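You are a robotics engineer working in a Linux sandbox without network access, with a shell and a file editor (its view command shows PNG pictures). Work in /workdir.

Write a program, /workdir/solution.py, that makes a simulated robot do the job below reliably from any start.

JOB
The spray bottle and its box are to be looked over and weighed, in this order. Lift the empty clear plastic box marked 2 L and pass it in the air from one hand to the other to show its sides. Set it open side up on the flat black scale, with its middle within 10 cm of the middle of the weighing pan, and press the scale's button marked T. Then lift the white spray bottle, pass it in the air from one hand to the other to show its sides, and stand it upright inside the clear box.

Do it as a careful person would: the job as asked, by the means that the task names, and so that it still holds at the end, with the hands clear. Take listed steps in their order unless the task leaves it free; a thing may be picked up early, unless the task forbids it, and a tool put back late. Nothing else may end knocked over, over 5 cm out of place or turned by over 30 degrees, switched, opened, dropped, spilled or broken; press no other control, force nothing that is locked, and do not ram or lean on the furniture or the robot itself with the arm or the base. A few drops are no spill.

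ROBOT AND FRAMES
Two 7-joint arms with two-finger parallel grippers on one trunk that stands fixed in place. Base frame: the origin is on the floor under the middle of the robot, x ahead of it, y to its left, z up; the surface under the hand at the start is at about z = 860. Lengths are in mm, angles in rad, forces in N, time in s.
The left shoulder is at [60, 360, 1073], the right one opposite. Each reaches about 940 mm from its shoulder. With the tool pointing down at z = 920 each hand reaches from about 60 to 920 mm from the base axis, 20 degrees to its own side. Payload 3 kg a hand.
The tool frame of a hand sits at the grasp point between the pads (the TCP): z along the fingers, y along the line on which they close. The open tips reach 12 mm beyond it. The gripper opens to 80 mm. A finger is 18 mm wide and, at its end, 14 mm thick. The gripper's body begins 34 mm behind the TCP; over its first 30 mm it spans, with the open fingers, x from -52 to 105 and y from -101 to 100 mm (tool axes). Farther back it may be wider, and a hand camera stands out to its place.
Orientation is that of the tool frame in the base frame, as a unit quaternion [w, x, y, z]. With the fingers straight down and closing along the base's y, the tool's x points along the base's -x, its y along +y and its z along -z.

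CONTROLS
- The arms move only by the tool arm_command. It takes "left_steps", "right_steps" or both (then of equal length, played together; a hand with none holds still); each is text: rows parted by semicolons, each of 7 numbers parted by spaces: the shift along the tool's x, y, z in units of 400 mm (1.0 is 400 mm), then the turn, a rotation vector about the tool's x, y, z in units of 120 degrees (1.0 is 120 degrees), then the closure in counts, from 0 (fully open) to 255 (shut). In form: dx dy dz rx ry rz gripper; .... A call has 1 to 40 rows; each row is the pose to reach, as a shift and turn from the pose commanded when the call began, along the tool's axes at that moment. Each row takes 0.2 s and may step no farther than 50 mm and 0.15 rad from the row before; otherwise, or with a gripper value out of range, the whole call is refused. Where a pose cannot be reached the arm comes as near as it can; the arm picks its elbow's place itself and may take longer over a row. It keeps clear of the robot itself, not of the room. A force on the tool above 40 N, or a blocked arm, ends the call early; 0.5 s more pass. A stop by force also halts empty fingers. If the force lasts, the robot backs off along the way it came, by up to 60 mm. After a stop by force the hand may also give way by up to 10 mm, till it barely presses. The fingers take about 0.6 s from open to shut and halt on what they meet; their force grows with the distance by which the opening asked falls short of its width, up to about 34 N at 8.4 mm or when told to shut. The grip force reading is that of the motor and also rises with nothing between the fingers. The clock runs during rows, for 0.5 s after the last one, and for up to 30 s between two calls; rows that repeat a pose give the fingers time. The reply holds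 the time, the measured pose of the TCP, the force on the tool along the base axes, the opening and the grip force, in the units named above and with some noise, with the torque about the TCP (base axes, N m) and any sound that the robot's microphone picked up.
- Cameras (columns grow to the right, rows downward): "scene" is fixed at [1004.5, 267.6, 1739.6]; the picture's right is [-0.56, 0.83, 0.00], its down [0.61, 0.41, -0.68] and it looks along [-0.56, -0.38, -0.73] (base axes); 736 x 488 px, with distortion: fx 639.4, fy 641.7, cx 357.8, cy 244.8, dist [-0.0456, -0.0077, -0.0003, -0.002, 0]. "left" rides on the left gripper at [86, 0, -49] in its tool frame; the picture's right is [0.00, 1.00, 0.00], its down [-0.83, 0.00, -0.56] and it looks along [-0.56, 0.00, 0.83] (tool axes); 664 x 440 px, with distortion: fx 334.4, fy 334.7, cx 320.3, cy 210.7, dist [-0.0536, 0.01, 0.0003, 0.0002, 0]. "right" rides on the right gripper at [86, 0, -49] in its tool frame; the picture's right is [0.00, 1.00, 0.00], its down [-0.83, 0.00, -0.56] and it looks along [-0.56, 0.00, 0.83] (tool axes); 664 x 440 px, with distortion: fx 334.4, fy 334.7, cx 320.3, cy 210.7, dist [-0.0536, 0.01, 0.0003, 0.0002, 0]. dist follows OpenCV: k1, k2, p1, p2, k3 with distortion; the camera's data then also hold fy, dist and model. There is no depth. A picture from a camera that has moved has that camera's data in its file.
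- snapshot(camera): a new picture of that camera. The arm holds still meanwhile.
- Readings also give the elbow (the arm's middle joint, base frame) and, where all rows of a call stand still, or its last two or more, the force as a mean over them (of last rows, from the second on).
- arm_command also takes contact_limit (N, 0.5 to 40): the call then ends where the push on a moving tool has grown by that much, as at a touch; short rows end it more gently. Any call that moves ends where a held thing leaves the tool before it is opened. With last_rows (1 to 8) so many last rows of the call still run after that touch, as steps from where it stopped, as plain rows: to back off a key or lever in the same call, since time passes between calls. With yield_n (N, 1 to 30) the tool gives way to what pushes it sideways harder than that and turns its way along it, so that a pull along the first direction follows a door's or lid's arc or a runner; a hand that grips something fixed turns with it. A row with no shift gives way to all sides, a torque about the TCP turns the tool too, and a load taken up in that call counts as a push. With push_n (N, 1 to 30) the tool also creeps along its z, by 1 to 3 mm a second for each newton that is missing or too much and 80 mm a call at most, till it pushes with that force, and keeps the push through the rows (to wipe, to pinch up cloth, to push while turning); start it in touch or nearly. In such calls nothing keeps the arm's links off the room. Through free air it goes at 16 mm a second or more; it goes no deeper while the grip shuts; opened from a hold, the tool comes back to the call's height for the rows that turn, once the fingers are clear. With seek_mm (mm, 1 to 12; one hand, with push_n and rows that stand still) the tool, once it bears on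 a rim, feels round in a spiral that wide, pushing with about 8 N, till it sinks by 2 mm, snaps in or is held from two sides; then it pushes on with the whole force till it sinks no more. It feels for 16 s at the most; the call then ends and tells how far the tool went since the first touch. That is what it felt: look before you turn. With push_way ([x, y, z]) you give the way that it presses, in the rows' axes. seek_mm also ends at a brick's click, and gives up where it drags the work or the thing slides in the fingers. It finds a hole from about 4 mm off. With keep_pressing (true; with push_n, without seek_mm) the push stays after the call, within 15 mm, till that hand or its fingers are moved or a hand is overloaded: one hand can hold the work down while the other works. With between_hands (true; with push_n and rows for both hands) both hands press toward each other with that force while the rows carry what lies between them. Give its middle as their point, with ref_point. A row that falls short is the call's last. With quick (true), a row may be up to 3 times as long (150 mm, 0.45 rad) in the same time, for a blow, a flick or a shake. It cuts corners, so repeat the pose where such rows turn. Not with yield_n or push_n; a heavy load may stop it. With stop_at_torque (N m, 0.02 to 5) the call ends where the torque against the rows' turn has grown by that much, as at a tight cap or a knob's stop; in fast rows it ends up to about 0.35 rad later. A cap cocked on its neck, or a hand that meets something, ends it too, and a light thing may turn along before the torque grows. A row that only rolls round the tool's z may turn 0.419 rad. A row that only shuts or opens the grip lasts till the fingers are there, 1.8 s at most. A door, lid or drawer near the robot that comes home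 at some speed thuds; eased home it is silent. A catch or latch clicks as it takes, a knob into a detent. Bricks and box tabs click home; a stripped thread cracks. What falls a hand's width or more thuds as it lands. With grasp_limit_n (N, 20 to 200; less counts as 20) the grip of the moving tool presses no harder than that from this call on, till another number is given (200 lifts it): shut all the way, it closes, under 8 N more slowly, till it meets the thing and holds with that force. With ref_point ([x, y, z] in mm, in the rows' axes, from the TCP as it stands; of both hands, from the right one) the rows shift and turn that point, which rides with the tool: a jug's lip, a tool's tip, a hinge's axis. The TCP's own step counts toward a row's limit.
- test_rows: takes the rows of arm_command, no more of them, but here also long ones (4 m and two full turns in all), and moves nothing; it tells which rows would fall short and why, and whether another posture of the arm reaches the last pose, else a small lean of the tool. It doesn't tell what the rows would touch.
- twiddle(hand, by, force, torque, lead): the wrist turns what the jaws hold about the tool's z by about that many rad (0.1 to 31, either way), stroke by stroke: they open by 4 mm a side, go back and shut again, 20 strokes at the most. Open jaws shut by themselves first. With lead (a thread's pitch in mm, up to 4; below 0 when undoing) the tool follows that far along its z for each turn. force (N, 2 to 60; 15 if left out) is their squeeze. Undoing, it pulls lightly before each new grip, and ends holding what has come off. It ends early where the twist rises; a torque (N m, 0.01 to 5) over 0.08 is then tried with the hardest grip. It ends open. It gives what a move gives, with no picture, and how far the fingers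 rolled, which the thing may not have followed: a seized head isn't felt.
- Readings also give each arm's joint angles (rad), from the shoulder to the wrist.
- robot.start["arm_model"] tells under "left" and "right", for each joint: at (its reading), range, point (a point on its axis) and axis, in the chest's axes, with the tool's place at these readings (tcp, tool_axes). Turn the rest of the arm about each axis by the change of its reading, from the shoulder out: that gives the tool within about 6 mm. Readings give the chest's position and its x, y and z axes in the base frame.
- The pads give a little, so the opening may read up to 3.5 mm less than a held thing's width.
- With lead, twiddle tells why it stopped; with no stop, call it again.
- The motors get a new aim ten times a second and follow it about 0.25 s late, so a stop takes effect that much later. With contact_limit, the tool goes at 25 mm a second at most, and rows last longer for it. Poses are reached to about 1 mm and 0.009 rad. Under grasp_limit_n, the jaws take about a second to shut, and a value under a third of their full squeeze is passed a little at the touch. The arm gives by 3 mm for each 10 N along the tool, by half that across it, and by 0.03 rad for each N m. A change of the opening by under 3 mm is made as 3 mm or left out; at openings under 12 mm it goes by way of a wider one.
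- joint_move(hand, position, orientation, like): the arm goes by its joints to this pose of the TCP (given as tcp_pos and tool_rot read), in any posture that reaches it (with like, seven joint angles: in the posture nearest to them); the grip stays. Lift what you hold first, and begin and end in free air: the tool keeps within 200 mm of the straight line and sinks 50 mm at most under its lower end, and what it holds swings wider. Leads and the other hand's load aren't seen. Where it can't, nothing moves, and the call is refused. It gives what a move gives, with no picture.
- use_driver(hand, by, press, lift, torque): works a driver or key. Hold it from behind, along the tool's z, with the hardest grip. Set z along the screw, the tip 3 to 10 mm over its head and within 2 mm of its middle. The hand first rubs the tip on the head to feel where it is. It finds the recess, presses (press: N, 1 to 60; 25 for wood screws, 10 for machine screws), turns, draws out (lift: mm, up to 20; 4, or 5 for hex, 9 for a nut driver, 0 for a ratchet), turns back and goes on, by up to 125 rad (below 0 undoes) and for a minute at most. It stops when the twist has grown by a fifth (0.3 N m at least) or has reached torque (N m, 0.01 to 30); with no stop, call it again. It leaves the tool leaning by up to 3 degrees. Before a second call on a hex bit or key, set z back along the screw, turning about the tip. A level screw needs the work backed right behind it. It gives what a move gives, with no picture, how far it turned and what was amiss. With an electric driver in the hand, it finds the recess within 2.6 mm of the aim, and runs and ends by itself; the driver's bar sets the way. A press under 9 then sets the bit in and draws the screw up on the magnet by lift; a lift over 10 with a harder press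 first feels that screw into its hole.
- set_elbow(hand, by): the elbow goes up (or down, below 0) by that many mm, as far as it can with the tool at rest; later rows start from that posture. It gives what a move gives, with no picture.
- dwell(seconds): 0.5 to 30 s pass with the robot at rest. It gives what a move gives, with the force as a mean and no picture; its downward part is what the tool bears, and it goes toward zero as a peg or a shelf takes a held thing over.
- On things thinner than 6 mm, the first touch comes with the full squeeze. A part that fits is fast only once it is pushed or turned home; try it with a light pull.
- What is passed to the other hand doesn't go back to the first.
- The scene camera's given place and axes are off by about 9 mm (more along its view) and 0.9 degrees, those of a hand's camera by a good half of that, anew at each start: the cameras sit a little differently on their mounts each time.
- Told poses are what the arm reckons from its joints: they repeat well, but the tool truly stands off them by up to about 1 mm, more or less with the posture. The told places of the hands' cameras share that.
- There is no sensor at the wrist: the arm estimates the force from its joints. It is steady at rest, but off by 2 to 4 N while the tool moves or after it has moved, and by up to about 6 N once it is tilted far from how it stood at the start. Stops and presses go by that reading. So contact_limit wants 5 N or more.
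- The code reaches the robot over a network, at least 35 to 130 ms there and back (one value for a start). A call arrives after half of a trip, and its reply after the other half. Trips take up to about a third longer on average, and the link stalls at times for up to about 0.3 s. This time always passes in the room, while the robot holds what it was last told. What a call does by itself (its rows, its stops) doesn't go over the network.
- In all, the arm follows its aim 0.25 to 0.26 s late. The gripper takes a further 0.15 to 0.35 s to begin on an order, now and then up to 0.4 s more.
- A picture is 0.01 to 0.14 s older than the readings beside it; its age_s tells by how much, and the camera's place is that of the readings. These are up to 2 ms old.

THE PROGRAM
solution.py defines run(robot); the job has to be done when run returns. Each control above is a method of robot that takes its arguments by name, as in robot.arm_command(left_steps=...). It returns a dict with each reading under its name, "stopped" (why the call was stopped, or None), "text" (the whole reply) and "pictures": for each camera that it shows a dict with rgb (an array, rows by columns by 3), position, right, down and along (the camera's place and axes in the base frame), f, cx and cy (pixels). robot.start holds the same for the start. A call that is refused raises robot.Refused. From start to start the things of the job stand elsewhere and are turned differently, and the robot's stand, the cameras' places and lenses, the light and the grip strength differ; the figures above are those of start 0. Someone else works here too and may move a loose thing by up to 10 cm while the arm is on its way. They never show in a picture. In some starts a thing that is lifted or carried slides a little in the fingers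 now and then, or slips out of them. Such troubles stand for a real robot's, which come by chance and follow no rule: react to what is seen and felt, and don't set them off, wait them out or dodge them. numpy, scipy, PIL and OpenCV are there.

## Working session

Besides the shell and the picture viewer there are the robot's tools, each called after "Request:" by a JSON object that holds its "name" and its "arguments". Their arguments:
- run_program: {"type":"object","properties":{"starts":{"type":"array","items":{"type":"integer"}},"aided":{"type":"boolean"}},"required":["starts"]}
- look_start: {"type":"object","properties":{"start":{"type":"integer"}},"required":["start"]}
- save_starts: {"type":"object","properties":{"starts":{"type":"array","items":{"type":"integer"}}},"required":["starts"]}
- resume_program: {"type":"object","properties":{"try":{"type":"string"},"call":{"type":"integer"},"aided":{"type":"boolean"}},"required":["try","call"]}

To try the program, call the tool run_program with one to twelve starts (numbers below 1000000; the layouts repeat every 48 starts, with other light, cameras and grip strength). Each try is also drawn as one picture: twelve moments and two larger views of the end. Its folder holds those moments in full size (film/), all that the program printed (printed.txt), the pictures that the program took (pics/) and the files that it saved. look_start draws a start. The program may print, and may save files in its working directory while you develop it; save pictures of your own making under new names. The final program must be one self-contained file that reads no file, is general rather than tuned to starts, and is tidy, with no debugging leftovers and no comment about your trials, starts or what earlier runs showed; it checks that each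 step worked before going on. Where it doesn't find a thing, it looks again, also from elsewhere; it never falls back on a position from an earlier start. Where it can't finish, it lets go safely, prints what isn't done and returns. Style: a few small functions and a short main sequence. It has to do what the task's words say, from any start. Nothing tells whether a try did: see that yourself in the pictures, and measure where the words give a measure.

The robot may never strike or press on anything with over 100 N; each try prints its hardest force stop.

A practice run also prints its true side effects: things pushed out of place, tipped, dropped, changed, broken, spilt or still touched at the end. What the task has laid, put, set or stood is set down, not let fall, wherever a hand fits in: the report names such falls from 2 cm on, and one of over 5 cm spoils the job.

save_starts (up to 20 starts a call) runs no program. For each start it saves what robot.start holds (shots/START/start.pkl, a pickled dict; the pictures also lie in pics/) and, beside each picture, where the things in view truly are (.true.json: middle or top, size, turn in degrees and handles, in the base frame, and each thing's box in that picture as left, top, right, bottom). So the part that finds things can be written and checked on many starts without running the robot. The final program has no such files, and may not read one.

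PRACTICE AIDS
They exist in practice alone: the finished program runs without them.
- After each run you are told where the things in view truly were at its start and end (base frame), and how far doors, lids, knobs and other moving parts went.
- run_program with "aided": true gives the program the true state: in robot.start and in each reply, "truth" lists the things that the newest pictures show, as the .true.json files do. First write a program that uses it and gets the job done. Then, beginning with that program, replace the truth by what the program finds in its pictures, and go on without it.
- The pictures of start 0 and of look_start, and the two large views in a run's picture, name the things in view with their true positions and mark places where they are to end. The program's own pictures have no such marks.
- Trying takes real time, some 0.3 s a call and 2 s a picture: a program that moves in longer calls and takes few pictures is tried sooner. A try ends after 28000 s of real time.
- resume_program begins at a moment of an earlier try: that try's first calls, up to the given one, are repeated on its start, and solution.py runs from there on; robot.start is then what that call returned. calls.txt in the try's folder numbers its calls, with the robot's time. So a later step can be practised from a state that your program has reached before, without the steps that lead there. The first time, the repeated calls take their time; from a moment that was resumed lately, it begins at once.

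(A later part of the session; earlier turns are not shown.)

```bash
cd /workdir && wc -l dev/main.py && cat dev/main.py | sed -n 1,420p
```

```text
744 dev/main.py
"""Pass the clear box from hand to hand, tare it on the scale, then pass the spray bottle and stand it in the box.

Poses are 4x4 matrices in the base frame, lengths are in mm and headings in degrees.
"""
from collections import namedtuple
from itertools import combinations

import cv2
import numpy as np
from numpy.linalg import inv, norm
from scipy.ndimage import gaussian_filter1d
from scipy.optimize import least_squares
from scipy.spatial.transform import Rotation

HANDS = ("left", "right")
OTHER = {"left": "right", "right": "left"}
SIDE = {"left": 1, "right": -1}
TABLE = 860.0
TRAVEL = 1270.0         # height at which a hand clears everything on the table
PAN, BOX_FLOOR = 18, 4  # heights over the foot of the scale and of the box
REACH = 60              # pixels searched on either side of an expected edge
SEEN = 0.33             # edge support from which an outline counts as found


class Trouble(Exception):
    """A step did not work out and has to be tried again."""


# ---------------------------------------------------------------- geometry

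def frame(point=(0, 0, 0), turn=(0, 0, 0)):
    """Pose from a point and a rotation vector."""
    pose = np.eye(4)
    pose[:3, :3], pose[:3, 3] = Rotation.from_rotvec(np.radians(turn)).as_matrix(), point
    return pose


def level(point, yaw=0):
    return frame(point, (0, 0, yaw))


def tool(point, yaw=0, lean=0, roll=0):
    """Hand pose with the fingers down, then leaning toward the heading yaw and rolled sideways."""
    return level(point, yaw) @ frame(turn=(0, -lean, 0)) @ frame(turn=(roll, 0, 0)) @ frame(turn=(0, 180, 0))


def place(pose, points):
    return np.asarray(points, float) @ pose[:3, :3].T + pose[:3, 3]


def raised(pose, by):
    return frame((0, 0, by)) @ pose


def backed(pose, by):
    return pose @ frame((0, 0, -by))


def turn_of(pose):
    return np.degrees(Rotation.from_matrix(pose[:3, :3]).as_rotvec())


def heading(vector):
    return np.degrees(np.arctan2(vector[1], vector[0]))


def wrap(angle):
    return (angle + 180) % 360 - 180


def near(a, b, mm, degrees):
    return norm(a[:3, 3] - b[:3, 3]) < mm and norm(turn_of(inv(a) @ b)) < degrees


def facing(box, yaw):
    """Of the two equal poses of the box, the one whose long axis points nearer to yaw."""
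    return box if abs(wrap(heading(box[:, 0]) - yaw)) <= 90 else box @ level((0, 0, 0), 180)


def viewpoint(point, yaw, pitch, distance):
    """Hand pose whose camera looks at a point along the heading yaw, pitched down."""
    return tool(point, yaw, 56 - pitch) @ frame((0.56 * distance - 86, 0, 49 - 0.83 * distance))


def wrist(hand, pose):
    """Heading of a hand pose, unwrapped about the middle of the wrist's range, and its offset from that middle."""
    middle = heading(pose[:2, 3] - (60, 360 * SIDE[hand])) - 45 * SIDE[hand]
    offset = wrap(heading(pose[:, 1]) - 90 - middle)
    return middle + offset, offset


def between(hand, a, b, share):
    """Pose on the way from a to b, turning the way round that the wrist allows."""
    u, v = wrist(hand, a)[0], wrist(hand, b)[0]
    lean_a, lean_b = inv(level(a[:3, 3], u)) @ a, inv(level(b[:3, 3], v)) @ b
    point = a[:3, 3] + (b[:3, 3] - a[:3, 3]) * share
    return level(point, u + (v - u) * share) @ lean_a @ frame(turn=turn_of(inv(lean_a) @ lean_b) * share)


# ---------------------------------------------------------------- the things

def slab(half_x, half_y, radius, heights, x=0, y=0):
    """Corners of a rounded rectangle at each of the heights."""
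    arc = np.radians(np.concatenate([np.linspace(a, a + 90, 5) for a in (0, 90, 180, 270)]))
    signs = np.repeat([(1, 1), (-1, 1), (-1, -1), (1, -1)], 5, axis=0)
    outline = signs * (half_x - radius, half_y - radius) + radius * np.c_[np.cos(arc), np.sin(arc)] + (x, y)
    return np.vstack([np.c_[outline, np.full(20, z)] for z in heights])


def prism(profile, half_y):
    return np.array([(x, y, z) for x, z in profile for y in (-half_y, half_y)], float)


def ring(half_x, half_y, radius, height, x=0):
    """Evenly spaced points round a rounded rectangle."""
    corners = slab(half_x, half_y, radius, [height, height], x)[:21]
    along = np.r_[0, np.cumsum(norm(np.diff(corners, axis=0), axis=1))]
    return np.column_stack([np.interp(np.arange(0, along[-1], 14), along, c) for c in corners.T])


# Weights on the logarithms of red, green and blue by which a part stands out from what is round it.
PALE, TEAL, DARK, LIGHT = (-0.5, 0, 1.5), (-1, 0.5, 0.5), (-1, 0, 0), (0, 1, 0)

# parts: convex pieces with their colours. probes: (cue, points at one height, weight) for the coarse search.
Thing = namedtuple("Thing", "name parts probes yaws")
BOX = Thing("box",
            [(slab(125, 85, 45, [74, 82]), PALE), (np.vstack([slab(99, 59, 30, [1]), slab(114, 74, 36, [74])]), PALE),
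             (slab(116, 55, 4, [27, 74]), PALE)],
            [("pale", ring(121, 81, 42, 82), 1), ("pale", ring(128, 88, 48, 82), -1)], range(0, 180, 4))
SCALE = Thing("scale",  # the origin lies under the middle of the pan
              [(slab(109.5, 83.5, 20, [7, PAN], -19.5), DARK), (slab(12.5, 30.3, 1, [PAN], -103.5), LIGHT)],
              [("dark", ring(105.5, 79.5, 16, PAN, -19.5), 1), ("dark", ring(113.5, 87.5, 24, PAN, -19.5), -1),
               ("dark", ring(9, 27, 2, PAN, -103.5), -0.5)], range(0, 360, 4))
BOTTLE = Thing("bottle",  # x points along the nozzle
               [(np.vstack([slab(52, 29, 28, [3, 95]), slab(46, 26, 25, [118]), slab(18, 16, 16, [170])]), PALE),
                (slab(14, 14, 14, [170, 207]), PALE), (slab(16, 16, 16, [207, 226]), TEAL),
                (prism([(-35, 238), (-30, 257), (-22, 265), (45, 269), (47, 249), (15, 238), (-15, 236)], 11), PALE),
                (prism([(-35, 238), (-37, 228), (-33, 225), (-15, 236)], 11), PALE),
                (slab(6, 7.5, 2, [252, 267], 53), TEAL)],
               [("teal", [(0, 0, 216)], 0.6), ("teal", [(53, 0, 260)], 0.6), ("teal", [(41, 0, 225)], 0.2),
                ("white", [(x, 0, 258) for x in (-20, 0, 20, 38)], 0.4), ("white", [(0, 0, 185)], 0.1),
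                ("white", [(-20, 0, 135), (20, 0, 135)], 0.2)], range(0, 360, 8))
BUTTON = (-104, -55, 21)

# pose: the hand in the thing's frame. widths: the openings that a good hold gives.
Grasp = namedtuple("Grasp", "thing pose widths")
BOX_END = Grasp(BOX, tool((117, 0, 60), -90, 0, -12), (1.2, 24))
BOX_SIDE = Grasp(BOX, tool((-35, 70, 58), 0, 0, -12), (1.2, 24))
HEAD_TOP = [Grasp(BOTTLE, tool((0, 0, 254), yaw), (19, 29)) for yaw in (0, 180)]
HEAD_BACK = Grasp(BOTTLE, tool((-17, 0, 252), 0, 70), (19, 29))
BODY = Grasp(BOTTLE, tool((20, 0, 100), 180, 70), (47, 63))


# ---------------------------------------------------------------- seeing

def sample(image, pixels, mode=cv2.INTER_LINEAR):
    return cv2.remap(image, np.float32(pixels), None, mode)


def table_grid(cell, height=TABLE):
    return np.stack(np.meshgrid(np.arange(250, 1020, cell), np.arange(-820, 700, cell), [height], indexing="ij"), -1)[:, :, 0]


class View:
    """A picture of a hand camera, with the hand's own fingers masked out."""

    def __init__(self, hand, picture, tcp, opening, mount):
        self.hand, self.tcp, self.opening, self.told = hand, tcp, opening, np.eye(4)
        self.told[:3] = np.column_stack([picture[key] for key in ("right", "down", "along", "position")])
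        self.lens = (picture["f"], picture["fy"]), (picture["cx"], picture["cy"]), picture["dist"]
        self.log = cv2.GaussianBlur(np.log(np.float32(picture["rgb"]) + 20), (0, 0), 0.8)
        self.seat(mount)

    def seat(self, mount):
        """Apply the correction for how the camera sits on its mount."""
        self.pose, self.clear = self.told @ mount, np.ones(self.log.shape[:2], np.float32)
        finger = np.vstack([slab(11, 10, 1, [14], y=self.opening / 2 + 8), slab(13, 24, 1, [-34], y=self.opening / 2 + 22)])
        for side in (1, -1):
            cv2.fillConvexPoly(self.clear, cv2.convexHull(np.int32(self.project(place(self.tcp, finger * (1, side, 1))))), 0)

    def project(self, points):
        focal, centre, dist = self.lens
        local = place(inv(self.pose), points)
        flat = np.clip(local[..., :2] / np.maximum(local[..., 2:], 1e-3), -1.6, 1.6)
        r2 = (flat ** 2).sum(-1, keepdims=True)
        return np.float32(flat * (1 + dist[0] * r2 + dist[1] * r2 ** 2) * focal + centre)

    def cue(self, name):
        """Map of a colour, or of the inner (+) and outer (-) sides of pale or dark edges."""
        red, green, blue = self.log.transpose(2, 0, 1)
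        if name == "teal":
            found = np.clip(np.minimum(green - red, blue - red + 0.1) * 5 - 0.75, 0, 1) * (abs(blue - green) < 0.35)
        elif name == "white":
            found = np.clip((blue - red + 0.35) * 6, 0, 1) * np.clip((red - 4.3) * 3, 0, 1) - 0.3
        else:
            shade = self.log @ np.float32(PALE if name == "pale" else DARK)
            found = np.tanh((shade - cv2.GaussianBlur(shade, (0, 0), 5)) * 12)
        return np.float32(found * self.clear)


def table_texture(view, grid):
    """The table top as if seen from straight above, and where the view covers it."""
    pixels = view.project(grid)
    grey = sample(view.log.mean(2), pixels)
    covered = cv2.erode(np.uint8(sample(view.clear, pixels) > 0.99), np.ones((41, 41), np.uint8))
    return cv2.GaussianBlur(grey, (0, 0), 0.7) - cv2.GaussianBlur(grey, (0, 0), 6), covered


def matches(first, second):
    """Pairs of cells at which two table textures show the same mark."""
    shared = np.pad((first[1] & second[1])[45:-45, 45:-45], 45)
    corners = cv2.goodFeaturesToTrack(np.clip(first[0], -0.1, 0.1), 250, 0.002, 14, mask=shared, blockSize=9)
    pairs = []
    for col, row in [] if corners is None else np.int32(corners[:, 0]):
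        patch, area = first[0][row - 14:row + 15, col - 14:col + 15], second[0][row - 44:row + 45, col - 44:col + 45]
        score = cv2.matchTemplate(area, patch, cv2.TM_CCOEFF_NORMED)
        i, j = np.unravel_index(score.argmax(), score.shape)
        if score[i, j] > 0.7 and 0 < i < 60 and 0 < j < 60:
            fine = [(c - a) / (4 * b - 2 * a - 2 * c + 1e-9) for a, b, c in (score[i - 1:i + 2, j], score[i, j - 1:j + 2])]
            pairs.append([(row, col, 0), (row + i - 30 + fine[0], col + j - 30 + fine[1], 0)])
    return np.reshape(pairs, (-1, 2, 3))


def calibrate(views):
    """Mount corrections of both cameras that make all views agree about the marks on the table."""
    grid = table_grid(1)
    textures = {view: table_texture(view, grid) for view in views}
    pairs = []
    for both in combinations(views, 2):
        marks = matches(*map(textures.get, both)) + grid[0, 0]
        pairs.append([(view, place(inv(view.pose), marks[:, k])) for k, view in enumerate(both)])

    def mounts(x):
        return {hand: frame(part[:3], part[3:]) for hand, part in zip(HANDS, x.reshape(2, 6))}

    def misses(x):
        out, mount = [x / np.tile([12, 12, 12, 1, 1, 1], 2)], mounts(x)
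        for pair in pairs:
            spots, slopes = [], []
            for view, rays in pair:
                camera = view.told @ mount[view.hand]
                rays = rays @ camera[:3, :3].T
                slopes.append((rays[:, 0] + 1j * rays[:, 1]) / rays[:, 2])
                spots.append(complex(*camera[:2, 3]) + slopes[-1] * (TABLE - camera[2, 3]))
            # A mark above the table misses only along the parallax, so its miss across it still counts.
            miss = (spots[0] - spots[1]) * np.exp(-1j * np.angle(slopes[0] - slopes[1]))
            out += [miss.real, miss.imag]
        return np.concatenate(out)

    x = np.zeros(12)
    for scale, loss in ((6, "cauchy"), (3, "cauchy"), (1.5, "cauchy"), (0.7, "arctan")):
        x = least_squares(misses, x, loss=loss, f_scale=scale).x
    if np.mean(abs(misses(x)) < 0.5) < 0.2:
        raise Trouble("the cameras disagree about the table")
    return mounts(x)


def candidates(views, thing, height, cell=3):
    """The likeliest poses of a thing that stands at the given height."""
    cues = {name: [view.cue(name) for view in views] for name in {probe[0] for probe in thing.probes}}
    layers = []
    for name, points, weight in thing.probes:
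        grid = table_grid(cell, height + points[0][2])
        layer = sum(sample(cue, view.project(grid)) for view, cue in zip(views, cues[name]))
        layers += [(layer * weight / len(points), point) for point in points]
    peaks = []
    for yaw in thing.yaws:
        turn = level((0, 0, 0), yaw)
        score = sum(np.roll(layer, -np.int32(np.round(place(turn, point)[:2] / cell)), (0, 1)) for layer, point in layers)
        peaks.append((score.max(), level((*grid.reshape(-1, 3)[score.argmax(), :2], height), yaw)))
    poses = []
    for _, pose in sorted(peaks, key=lambda peak: -peak[0]):
        if not any(near(pose, other, 20, 14) for other in poses):
            poses.append(pose)
    return poses[:4]


def edges(view, parts, pose):
    """For points on the outline: how they shift with the pose, the edge strength along their normals, and the share in view."""
    labels, rows = np.zeros_like(view.clear), []
    far_first = sorted(parts, key=lambda p: (p[1] != DARK, -norm(place(pose, p[0].mean(0)) - view.pose[:3, 3])))
    for label, (corners, colour) in enumerate(far_first, 1):
        pixels = view.project(place(pose, corners))
        hull = cv2.convexHull(pixels, returnPoints=False)[:, 0]
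        cv2.fillConvexPoly(labels, np.int32(np.round(pixels[hull])), label)
        for a, b in zip(hull, np.roll(hull, -1)):
            du, dv = pixels[b] - pixels[a]
            length = np.hypot(du, dv)
            count = int(length / (3 if colour == TEAL else 6) + 0.6)
            rows += [(*corners[a] + (corners[b] - corners[a]) * (i + 0.5) / count, dv / length, -du / length, label, *colour)
                     for i in range(count)]
    if not rows:
        return np.zeros((0, 6)), np.zeros((0, 2 * REACH + 1)), 0
    points, normals, label, colour = np.split(np.array(rows), [3, 5, 6], axis=1)
    pixels = view.project(place(pose, points))
    lines = pixels[:, None] + normals[:, None] * np.arange(-REACH - 1, REACH + 2)[:, None]
    inner, outer = sample(labels, lines[:, [REACH - 1, REACH + 3]], cv2.INTER_NEAREST).T
    clear = sample(view.clear, lines) > 0.99
    visible = (inner == label[:, 0]) & ((outer == 0) | (colour != PALE).any(1)) & clear[:, REACH + 1]
    shade = (sample(view.log, lines) * colour[:, None]).sum(2)
    strength = np.tanh(8 * np.maximum(shade[:, :-2] - shade[:, 2:], 0)) * clear[:, :-2] * clear[:, 2:]
    shifts = [((view.project(place(pose @ frame(d[:3], d[3:]), points)) - pixels) * normals).sum(1) for d in np.eye(6)]
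    return np.column_stack(shifts)[visible], strength[visible], clear[:, REACH + 1].mean()


def support(strength):
    """How much stronger the edges are on an outline than beside it."""
    on, *beside = (strength[:, REACH + k - 2:REACH + k + 3].max(1).mean() for k in (0, -24, -16, -9, 9, 16, 24))
    return on - np.mean(beside)


def fit(views, thing, pose, spread=(9, 9, 0, 0, 0, 8), about=None):
    """Lay a thing's outline on the edges in the views; gives its pose, its support, and that in the fullest view.

    spread is how far it may have shifted along and turned about the axes of the frame about.
    """
    about = pose if about is None else about
    own = inv(about) @ pose
    parts = [(place(own, corners), colour) for corners, colour in thing.parts]
    random, spread = np.random.default_rng(0), np.add(spread, 1e-4)
    scatter, moved = np.diag(spread ** 2), np.zeros(6)
    for blur in (7, 6, 5, 4, 3, 2.5, 2, 1.5, 1, 1, 1):
        found = [edges(view, parts, about) for view in views]
        shifts, strength = (np.vstack([each[k] for each in found]) for k in (0, 1))
        if len(shifts) < 45:
            return pose, 0, 0
        soft = gaussian_filter1d(strength, blur) * max(1, blur / 1.5)
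        tries = random.multivariate_normal(np.zeros(6), scatter, 1500)
        columns = np.clip(np.int32(np.round(tries @ shifts.T)) + REACH, 0, 2 * REACH)
        score = soft[np.arange(len(soft)), columns].mean(1) - 0.003 * (((moved + tries) / spread) ** 2).sum(1)
        best = tries[np.argsort(-score)[:50]]
        step = best.mean(0)
        scatter, moved = 1.8 * np.cov(best.T) + np.outer(step, step) / 2, moved + step
        about = about @ frame(step[:3], step[3:])
    return about @ own, support(strength), max(support(rows) * share ** 2 for _, rows, share in found if len(rows))


def detect(views, thing, heights):
    """The pose of a standing thing anywhere in the views, or None."""
    fits = [fit(views, thing, pose) for height in heights for pose in candidates(views, thing, height)]
    pose, overall, fullest = max(fits, key=lambda f: f[1] + f[2])
    return pose if overall > SEEN + 0.05 and fullest > SEEN + 0.12 else None


def bare_spot(views, wish):
    """The place near the wished one where the table is most evenly coloured."""
    disc = np.vstack([ring(r, r, r, 0) for r in range(10, 100, 15)])

    def clutter(spot):
        seen = [(view, view.project(spot + disc[None])) for view in views]
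        spreads = [np.std(sample(view.log, pixels) @ PALE) for view, pixels in seen if sample(view.clear, pixels).all()]
        return min(spreads, default=0.3) + norm(spot - wish) / 500

    return min((wish + (x, y, 0) for x in (-40, 0, 40) for y in (-80, -40, 0, 40, 80)), key=clutter)


def shows_weight(view, scale):
    """Whether the display has a figure in its first place, which is blank at zero."""
    face = np.array([[(x, y, PAN) for y in range(-25, 26)] for x in range(-112, -94)])
    shade = sample(view.log, view.project(place(scale, face)))[..., 1]
    return np.percentile(shade, 80) - np.percentile(shade[:, -7:], 15) > 0.15


# ---------------------------------------------------------------- moving

class Rig:
    """The robot, with what is known about the things and the job."""

    def __init__(self, robot):
        self.robot, self.state = robot, dict(robot.start)
        self.aim = {hand: self.tcp(hand) for hand in HANDS}
        self.closure = dict.fromkeys(HANDS, 0)
        self.mount = dict.fromkeys(HANDS, np.eye(4))
        self.held = {}  # hand -> Grasp
        self.at = {}    # name -> pose, for the things and for the bottle's waiting place
        self.done = set()

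    def tcp(self, hand):
        pose = frame(self.state[hand + "_tcp_pos"])
        pose[:3, :3] = Rotation.from_quat(np.roll(self.state[hand + "_tool_rot"], -1)).as_matrix()
        return pose

    def carried(self, hand):
        return self.tcp(hand) @ inv(self.held[hand].pose)

    def view(self, hand):
        picture = self.robot.snapshot(camera=hand)["pictures"][hand]
        return View(hand, picture, self.tcp(hand), self.state[hand + "_opening"], self.mount[hand])

    def send(self, paths, **options):
        """Play hand poses as rows; tells whether they ran to their end."""
        for hand, path in paths.items():
            steps = [inv(self.aim[hand]) @ pose for pose in path]
            rows = [np.r_[step[:3, 3] / 400, turn_of(step) / 120] for step in steps]
            options[hand + "_steps"] = ";".join(" ".join(f"{v:.5f}" for v in row) + f" {self.closure[hand]}" for row in rows)
        self.state.update(self.robot.arm_command(**options))
        for hand, path in paths.items():
            arrived = not self.state["stopped"] and near(self.tcp(hand), path[-1], 8, 3.5)
            self.aim[hand] = path[-1] if arrived else self.tcp(hand)
        for hand, grasp in list(self.held.items()):
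            if self.state[hand + "_opening"] < grasp.widths[0] * 0.7:
                del self.held[hand]
                raise Trouble(f"the {grasp.thing.name} slipped out of the {hand} hand")
        return not self.state["stopped"]

    def move(self, goals, step=40, exact=(), **options):
        """Take hands to poses in eased rows. The exact hands have to arrive; only a contact limit may stop the move."""
        if all(near(self.aim[hand], goal, 1, 0.3) for hand, goal in goals.items()):
            return
        size = 0
        for hand, goal in goals.items():
            way = [between(hand, self.aim[hand], goal, share) for share in np.linspace(0, 1, 9)]
            for part in (inv(a) @ b for a, b in zip(way, way[1:])):
                size = max(size, 8 * norm(part[:3, 3]) / step, 8 * norm(turn_of(part)) / 7.3)
        count = int(np.ceil(size)) + 4
        pace = np.minimum(np.minimum(np.arange(1, count + 1), np.arange(count, 0, -1)), 3)
        shares = np.cumsum(pace) / pace.sum()
        paths = {hand: [between(hand, self.aim[hand], goal, share) for share in shares] for hand, goal in goals.items()}
        free = all(self.send({hand: path[k:k + 22] for hand, path in paths.items()}, **options) for k in range(0, count, 22))
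        if not free and "contact_limit" not in options:
```

```bash
cd /workdir && cat dev/main.py | sed -n 421,1000p
```

```text
            raise Trouble(self.state["stopped"])
        for hand in exact:
            if not near(self.tcp(hand), goals[hand], 9, 4):
                raise Trouble(f"the {hand} hand did not get to its place")

    def jaws(self, hand, opening):
        if opening:
            self.held.pop(hand, None)
        self.closure[hand] = round(255 * (1 - opening / 80))
        self.send({hand: [self.aim[hand]] * 4})

    def close_on(self, hand, grasp, pose):
        """Go gently from just behind a grasp onto the thing at this pose and take hold of it."""
        self.move({hand: pose @ grasp.pose}, 15, [hand], contact_limit=14)
        self.jaws(hand, 0)
        if not grasp.widths[0] < self.state[hand + "_opening"] < grasp.widths[1]:
            raise Trouble(f"the {hand} hand missed the {grasp.thing.name}")
        self.held[hand] = grasp

    def carry(self, hand, pose, step=28, **options):
        """Take what the hand holds to a pose."""
        self.move({hand: pose @ self.held[hand].pose}, step, [] if options else [hand], **options)

    def let_go(self, hand, opening=80):
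        self.jaws(hand, opening)
        self.move({hand: raised(backed(self.aim[hand], 110), 10)}, 25)

    def rise(self, hand):
        if self.aim[hand][2, 3] < TRAVEL - 60:
            self.move({hand: raised(self.aim[hand], TRAVEL - self.aim[hand][2, 3])})

    def rest(self, hand):
        self.rise(hand)
        self.closure[hand] = 0
        self.move({hand: tool((440, 370 * SIDE[hand], TRAVEL + 30))})

    def withdraw(self):
        """Bring the empty hands away from whatever they are at."""
        for hand in set(HANDS) - set(self.held):
            if self.aim[hand][2, 3] < TRAVEL - 5 and self.closure[hand] or self.aim[hand][2, 3] < TRAVEL - 60:
                self.let_go(hand)
            self.rest(hand)


# ---------------------------------------------------------------- skills

STATIONS = [((480, 330, 1260), -50, -12), ((470, 230, 1310), 0, -18), ((520, 210, 1230), 45, -12),
            ((560, 480, 1330), -20, -15), ((600, 180, 1340), -30, -5), ((400, 260, 1360), 15, -25)]


def look_round(rig, stations):
    """Views of the empty hands from stations over the table, mirrored for the right hand."""
    hands, views = [hand for hand in HANDS if hand not in rig.held], []
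    for hand in hands:
        rig.rise(hand)
    for (x, y, z), yaw, lean in stations:
        rig.move({hand: tool((x, y * SIDE[hand], z), yaw * SIDE[hand], lean) for hand in hands})
        views += [rig.view(hand) for hand in hands]
    return views


def find(rig, thing, views=(), heights=(TABLE,)):
    """Find a standing thing in the given views, or else by looking round."""
    for stations in (None, STATIONS[:3], STATIONS[3:]):
        views = look_round(rig, stations) if stations else views
        pose = detect(views, thing, heights) if views else None
        if pose is not None:
            rig.at[thing.name] = pose
            return pose
    raise Trouble(f"the {thing.name} is not to be seen standing anywhere")


def still_there(rig, thing, views):
    """Whether the views show a thing where it was last known; if so, its pose is refined."""
    known = rig.at[thing.name]
    pose, backing, _ = fit(views, thing, known)
    if backing > SEEN and near(pose, known, 14, 10):
        rig.at[thing.name] = pose
        return True
    return False


def check_hold(rig, hand):
    """Measure with the other hand's camera how the thing sits in the fingers now."""
    grasp, views = rig.held[hand], [rig.view(OTHER[hand])]
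    spreads = ((5, 2, 5, 2, 3, 2), (12, 3, 12, 3, 10, 3))
    pose, backing, _ = max((fit(views, grasp.thing, rig.carried(hand), s, rig.tcp(hand)) for s in spreads), key=lambda f: f[1])
    if backing < SEEN:
        raise Trouble(f"the {grasp.thing.name} is not to be seen in the {hand} hand")
    rig.held[hand] = grasp._replace(pose=inv(pose) @ rig.tcp(hand))
    return views


def hold_at(rig, hand, pose, watch):
    """Hold the thing at a pose, as seen by the other hand from the viewpoint watch, however it has slid."""
    for _ in range(3):
        rig.carry(hand, pose)
        rig.move({OTHER[hand]: watch})
        views = check_hold(rig, hand)
        if near(rig.carried(hand), pose, 10, 3.5):
            break
    return views


def pick(rig, hand, choose, watch=None):
    """Lift a thing by the grasp that choose gives for its place, looking again on the way in case it is moved."""
    for _ in range(4):
        grasp, pose = choose()
        name, watcher = grasp.thing.name, OTHER[hand] if watch else hand
        rig.at[name], close_by = pose, backed(pose @ grasp.pose, 110)
        rig.rise(hand)
        for stage in (raised(close_by, TRAVEL - close_by[2, 3]), close_by):
            rig.move({hand: stage})
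            if watch:
                rig.move({watcher: watch(pose)})
            views = [rig.view(watcher)]
            if not still_there(rig, grasp.thing, views):
                find(rig, grasp.thing, heights=(TABLE, TABLE + PAN) if grasp.thing is BOX else (TABLE,))
                break
        else:
            rig.close_on(hand, grasp, rig.at[name])
            rig.carry(hand, raised(rig.at[name], 40), 12)
            return
    raise Trouble(f"the {name} keeps being elsewhere than it was seen")


def hand_over(rig, giver, grasp, pose, watch):
    """Pass the thing in the air; the taker has it once the giver's fingers are open."""
    taker = OTHER[giver]
    rig.carry(giver, raised(rig.carried(giver), max(0, pose[2, 3] - rig.carried(giver)[2, 3])), 20)
    hold_at(rig, giver, pose, watch)
    rig.move({taker: backed(rig.carried(giver) @ grasp.pose, 90)}, exact=[taker])
    rig.close_on(taker, grasp, rig.carried(giver))
    rig.let_go(giver)


def set_down(rig, hand, pose, opening=80):
    """Lower the thing until it bears on what is under it, and let go."""
    name = rig.held[hand].thing.name
    for limit in (6, 9):
        rig.carry(hand, raised(pose, -12), 6, contact_limit=limit)
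        if rig.carried(hand)[2, 3] < pose[2, 3] + 6:
            rig.at[name] = pose
            return rig.let_go(hand, opening)
    rig.carry(hand, raised(pose, 50), 15)
    raise Trouble(f"something is in the way under the {name}")


def shift_bottle(rig, hand, goal):
    """Unless it stands about there, move the bottle by its head to the goal on the table."""
    def choose():
        def cost(grasp):
            (start, off_start), (end, off_end) = (wrist(hand, p @ grasp.pose) for p in (rig.at["bottle"], goal))
            return abs(end - start) + 1000 * (max(abs(off_start), abs(off_end)) > 150)
        return min(HEAD_TOP, key=cost), rig.at["bottle"]

    if hand not in rig.held:
        if near(rig.at["bottle"], goal, 110, 25):
            return
        pick(rig, hand, choose)
    gaps = norm(np.linspace(rig.carried(hand)[:2, 3], goal[:2, 3]) - rig.at["box"][:2, 3], axis=1)
    height = 110 if gaps.min() < min(200, gaps[0] - 5) else 40
    rig.carry(hand, raised(rig.carried(hand), max(0, TABLE + height - rig.carried(hand)[2, 3])), 20)
    rig.carry(hand, raised(goal, height))
    rig.carry(hand, raised(goal, 25), 20)
    set_down(rig, hand, goal)
    if not still_there(rig, BOTTLE, [rig.view(hand)]):
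        find(rig, BOTTLE)


# ---------------------------------------------------------------- the job

def meeting(rig, y, yaw, height=100):
    """A pose over the bare strip of table in front of the scale, where the hands meet."""
    return level((rig.at["scale"][0, 3] - 290, y, TABLE + height), yaw)


def box_place(rig):
    """The box's pose on the pan: aslant, so that the button stays free and the left hand reaches in lengthwise."""
    return rig.at["scale"] @ level((5, 28, PAN), 125)


def survey(rig):
    """find the scale, the box and the bottle"""
    rig.mount = dict.fromkeys(HANDS, np.eye(4))
    views = look_round(rig, STATIONS[:4])
    rig.mount = calibrate(views)
    for view in views:
        view.seat(rig.mount[view.hand])
    for thing in (SCALE, BOX, BOTTLE):
        find(rig, thing, views)
    rig.at["wait"] = level(bare_spot(views, rig.at["scale"][:3, 3] - (260, 400, 0)), 250)


def clear_way(rig):
    """stand the bottle out of the way to the scale"""
    shift_bottle(rig, "right", rig.at["wait"])
    rig.rest("right")


def pass_box(rig):
    """pass the box from the left hand to the right"""
    if "right" in rig.held:
        return
    if "left" not in rig.held:
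        pick(rig, "left", lambda: (BOX_END, facing(rig.at["box"], 70)))
    pose = meeting(rig, 30, 90)
    hand_over(rig, "left", BOX_SIDE, pose, viewpoint(place(pose, (-10, 0, 82)), 90, 62, 270))


def set_box(rig):
    """set the box on the scale"""
    if "right" not in rig.held:
        pick(rig, "right", lambda: (BOX_SIDE, facing(rig.at["box"], 100)))
    rig.rise("left")
    watch = viewpoint(place(rig.at["scale"], (0, 10, 80)), -52, 42, 500)
    rig.move({"left": watch})
    if not still_there(rig, SCALE, [rig.view("left")]):
        find(rig, SCALE)
    hold_at(rig, "right", raised(box_place(rig), 50), watch)
    set_down(rig, "right", box_place(rig), 60)
    rig.rise("right")
    check_box(rig, [rig.view("left")])
    rig.rest("left")


def check_box(rig, views):
    """The box has to be at its place on the pan, or it is set and tared anew."""
    if not still_there(rig, BOX, views):
        find(rig, BOX, views, (TABLE + PAN, TABLE))
    rig.at["box"] = facing(rig.at["box"], heading(box_place(rig)[:, 0]))
    if not near(rig.at["box"], box_place(rig), 25, 12):
        rig.done -= {set_box, press_tare}
        raise Trouble("the box is not at its place on the scale")


def press_tare(rig):
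    """press T"""
    def on_button(height):
        return rig.at["scale"] @ tool(np.add(BUTTON, (0, 0, height)), 35, 14) @ frame((-9, 0, -12))

    def display():
        rig.move({"right": backed(on_button(0), 115)})
        view = rig.view("right")
        if not still_there(rig, SCALE, [view]):
            find(rig, SCALE)
            rig.done.discard(set_box)
            raise Trouble("the scale was not where it had been")
        return shows_weight(view, rig.at["scale"])

    rig.closure["right"] = 255
    weighed = display()
    for limit in (8, 14, 24):
        rig.move({"right": on_button(15)}, 25, ["right"], contact_limit=14)
        rig.move({"right": on_button(-8 - limit / 3)}, 4, contact_limit=limit)
        clicked = "click" in rig.state["text"]
        if not display() and (clicked or weighed):
            return rig.rest("right")
    raise Trouble("the scale did not go to zero")


def pass_bottle(rig):
    """pass the bottle from the right hand to the left"""
    if "left" in rig.held:
        return
    if "right" not in rig.held or rig.held["right"].widths != BODY.widths:
        shift_bottle(rig, "right", rig.at["wait"])
        pick(rig, "right", lambda: (BODY, rig.at["bottle"]), lambda pose: viewpoint(place(pose, (0, 0, 130)), -80, 33, 600))
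    pose = meeting(rig, -80, 270)
    rig.rest("left")
    hand_over(rig, "right", HEAD_BACK, pose, viewpoint(place(pose, (0, 0, 160)), -124, 28, 320))
    rig.rest("right")


def stand_bottle(rig):
    """stand the bottle in the box"""
    if "left" not in rig.held or rig.held["left"].pose[2, 2] < -0.8:
        shift_bottle(rig, "left", meeting(rig, -80, 270, 0))
        pick(rig, "left", lambda: (HEAD_BACK, rig.at["bottle"]), lambda pose: viewpoint(place(pose, (0, 0, 130)), 70, 45, 420))
    watch = viewpoint(place(rig.at["scale"], (0, 30, 190)), 48, 42, 400)
    rig.carry("left", meeting(rig, -80, 270, 140))
    rig.move({"right": watch})
    check_box(rig, [rig.view("right")])
    spot = rig.at["box"] @ level((22, 0, BOX_FLOOR), 190)
    check_box(rig, hold_at(rig, "left", raised(spot, 115), watch))
    spot = rig.at["box"] @ level((22, 0, BOX_FLOOR), 190)
    hold_at(rig, "left", raised(spot, 30), watch)
    set_down(rig, "left", spot)
    if not still_there(rig, BOTTLE, [rig.view("right")]):
        raise Trouble("the bottle is not to be seen upright in the box")


JOB = (survey, clear_way, pass_box, set_box, press_tare, pass_bottle, stand_bottle)


def give_up(rig):
    """Set down what is held and say what is left undone."""
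    try:
        for hand, grasp in list(rig.held.items()):
            spot = meeting(rig, 30, 90, 0) if grasp.thing is BOX else meeting(rig, -80, 270, 0)
            rig.carry(hand, raised(spot, max(40, rig.carried(hand)[2, 3] - TABLE)))
            set_down(rig, hand, spot)
        rig.withdraw()
    except (Trouble, rig.robot.Refused) as why:
        print("Could not clear the hands:", why)
    print("Not done:", "; ".join(step.__doc__ for step in JOB if step not in rig.done))


def run(robot):
    rig, troubles, unsettled = Rig(robot), 0, False
    while len(rig.done) < len(JOB):
        step = next(step for step in JOB if step not in rig.done)
        try:
            if unsettled:
                rig.withdraw()
            step(rig)
            rig.done.add(step)
            unsettled = False
        except (Trouble, robot.Refused) as why:
            print(f"Trouble while trying to {step.__doc__}: {why}")
            troubles, unsettled = troubles + 1, True
            if troubles == 8:
                return give_up(rig)
    print("Done: the bottle stands in the tared box on the scale.")
```

```bash
cd /workdir && cat dev/wrap.py dev/build.py dev/lg.py dev/t7.py; ls runs
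```

```text
# ======== dev wrapper (not part of the final program)
import pickle as _pk, time as _tm
_LOG=[]; _TR={}; _ST={'step':''}
_NAMES={'box':'finished parts box','bottle':'spray bottle','scale':'bench scale pan'}
def _f(T): return '(%.0f %.0f %.0f y%.0f t%.1f)'%(*T[:3,3],heading(T[:,0]),np.degrees(np.arccos(min(1,abs(T[2,2])))))
def _true(name):
    t=_TR.get(_NAMES[name])
    if not t: return ''
    if name=='scale': return 'true %s'%t['top']
    return 'true %s y%s t%s'%(t['centre'],t['yaw'],t['tilt'])
def _centre(name,T): return place(T,{'box':(0,0,41),'bottle':(3.5,0,135),'scale':(0,0,18)}[name])
_send0,_fit0,_cal0,_run0,_det0=Rig.send,fit,calibrate,run,detect
def _send(s,paths,**o):
    try: return _send0(s,paths,**o)
    finally:
        st=s.state
        for h,p in paths.items():
            d=inv(p[-1])@s.tcp(h)
            print(' ',h[0],st['t'],np.round(st[h+'_tcp_pos']).astype(int),'e%.0f/%.1f'%(norm(d[:3,3]),norm(turn_of(d))),'Fz',st[h+'_contact_force'][2],'op',st[h+'_opening'],'q',' '.join('%.1f'%q for q in st[h+'_joint angles']),o.get('contact_limit',''),(st['stopped'] or '').replace('the force on the tool changed by as much as was asked','TOUCH').split('; the commanded')[0])
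        if 'heard' in st['text']: print('  HEARD',st['text'].split('heard')[-1][:80])
Rig.send=_send
def _view(s,hand):
    r=s.robot.snapshot(camera=hand); pic=r['pictures'][hand]
    _TR.clear(); _TR.update({t['name']:t for t in r.get('truth',[])})
    v=View(hand,pic,s.tcp(hand),s.state[hand+'_opening'],s.mount[hand]); v.n=len(_LOG)
    _LOG.append(dict(hand=hand,pic=pic,tcp=s.tcp(hand),opening=s.state[hand+'_opening'],mount=s.mount[hand],truth=dict(_TR),step=_ST['step'],fits=[]))
    return v
Rig.view=_view
def fit(views,thing,pose,*a,**k):
    T,q,n=_fit0(views,thing,pose,*a,**k)
    for v in views: _LOG[v.n]['fits'].append((thing.name,pose,T,q,n,a))
    if not _ST.get('quiet'):
        t=_TR.get(_NAMES[thing.name]); e=''
        if t: e='ERR %s'%np.round(_centre(thing.name,T)-t.get('centre',t.get('top')),1)
        print('FIT v%d'%views[-1].n,thing.name,_f(pose),'->',_f(T),'q%.2f/%.2f'%(q,n),_true(thing.name),e)
    return T,q,n
def detect(views,thing,heights):
    _ST['quiet']=1; T=_det0(views,thing,heights); _ST['quiet']=0
    print('DETECT v%d'%views[-1].n,thing.name,None if T is None else _f(T),['%.2f/%.2f'%f[3:5] for f in _LOG[views[-1].n]['fits'] if f[0]==thing.name],_true(thing.name))
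    return T
def calibrate(views):
    m=_cal0(views); print('CAL',[np.round(np.r_[m[h][:3,3],turn_of(m[h])],1).tolist() for h in HANDS])
    for v in views: _LOG[v.n]['mount']=m[v.hand]
    return m
def _named(f):
    def g(rig): _ST['step']=f.__name__; print('STEP',f.__name__); return f(rig)
    g.__doc__=f.__doc__; return g
JOB=tuple(_named(f) for f in JOB); survey,clear_way,pass_box,set_box,press_tare,pass_bottle,stand_bottle=JOB[:7]
def run(robot):
    try: _run0(robot)
    finally: _pk.dump(_LOG,open('log.pkl','wb')); print(' '*3000)
import sys
s=open('/workdir/dev/main.py').read()
if len(sys.argv)>1: s+=open('/workdir/dev/wrap.py').read()
open('/workdir/solution.py','w').write(s)
import sys; sys.path.insert(0,'/workdir/dev')
import pickle, numpy as np, cv2, main as m
from common import sheet, save
TH={'box':m.BOX,'bottle':m.BOTTLE,'scale':m.SCALE}
def read(run): return pickle.load(open(f'/workdir/runs/{run}/log.pkl','rb'))
def view(e): return m.View(e['hand'],e['pic'],e['tcp'],e['opening'],e['mount'])
def true(e,name):
    t=e['truth'].get({'box':'finished parts box','bottle':'spray bottle','scale':'bench scale pan'}[name])
    if not t: return None
    if name=='scale': return m.level(np.array(t['top'])-[0,0,18],t['yaw']+90)
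    if name=='box': return m.level(t['centre'],t['yaw'])@m.frame((0,0,-41))
    return m.level(t['centre'],t['yaw']+180)@m.frame((-3.5,0,-135))
def outline(im,v,thing,T,col,k=1):
    for pts,c in thing.parts:
        uv=(v.project(m.place(T,pts))+.5)*k-.5
        cv2.polylines(im,[cv2.convexHull((uv*16).astype(np.int32))],True,col,1,cv2.LINE_AA,4)
def show(e,n,fits=True):
    v=view(e); im=e['pic']['rgb'].copy()
    if fits:
        for name in {f[0] for f in e['fits']}:
            f=max((f for f in e['fits'] if f[0]==name),key=lambda f:f[3]); outline(im,v,TH[name],f[2],(255,0,0))
    cv2.putText(im,'v%s'%n,(5,28),0,.9,(255,0,255),2); return im
if __name__=='__main__':
    L=read(sys.argv[1]); ns=[int(a) for a in sys.argv[2:]]
    save('/workdir/out/a.png',sheet([show(L[n],n) for n in ns],min(3,len(ns)),.9 if len(ns)>2 else 1.2))
import sys,time; sys.path.insert(0,'/workdir/dev')
import pickle, numpy as np, main as m
from common import load
CAL=pickle.load(open('/workdir/out/cal.pkl','rb'))
np.set_printoptions(suppress=True,precision=1,linewidth=200)
for s in (1,2,3,4,5,6,7,8,9,10,29,42):
    vs=[]; t0=time.time()
    for tag,c,r in pickle.load(open(f'/workdir/runs/009_start{s}/log.pkl','rb'))[:6]:
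        T=m.frame(r[c+'_tcp_pos']); T[:3,:3]=m.Rotation.from_quat(np.roll(r[c+'_tool_rot'],-1)).as_matrix()
        vs.append(m.View(c,r['pictures'][c],T,80,np.eye(4)))
    M=m.calibrate(vs); e=np.concatenate([np.r_[M[h][:3,3],m.turn_of(M[h])] for h in m.HANDS])-CAL[s]
    for v in vs: v.seat(M[v.hand])
    TR=load(s)[1]; out=[]
    for th,n,c in ((m.SCALE,'bench scale pan',(0,0,18)),(m.BOX,'finished parts box',(0,0,41)),(m.BOTTLE,'spray bottle',(3.5,0,135))):
        T=m.detect(vs,th,(860.,)); out.append(None if T is None else (m.place(T,c)-TR[n].get('centre',TR[n].get('top')))[:2])
        if th is m.SCALE: w=T[:3,3]-(260,400,0); out.append((m.bare_spot(vs,w)-w)[:2])
    print(s,abs(e.reshape(4,3)).max(1),*out,'%.0fs'%(time.time()-t0))
004_start29
005_start0
006_start0
007_start0
008_start0
009_start1
009_start10
009_start2
009_start29
009_start3
009_start4
009_start42
009_start5
009_start6
009_start7
009_start8
009_start9
010_start100
011_start100
```

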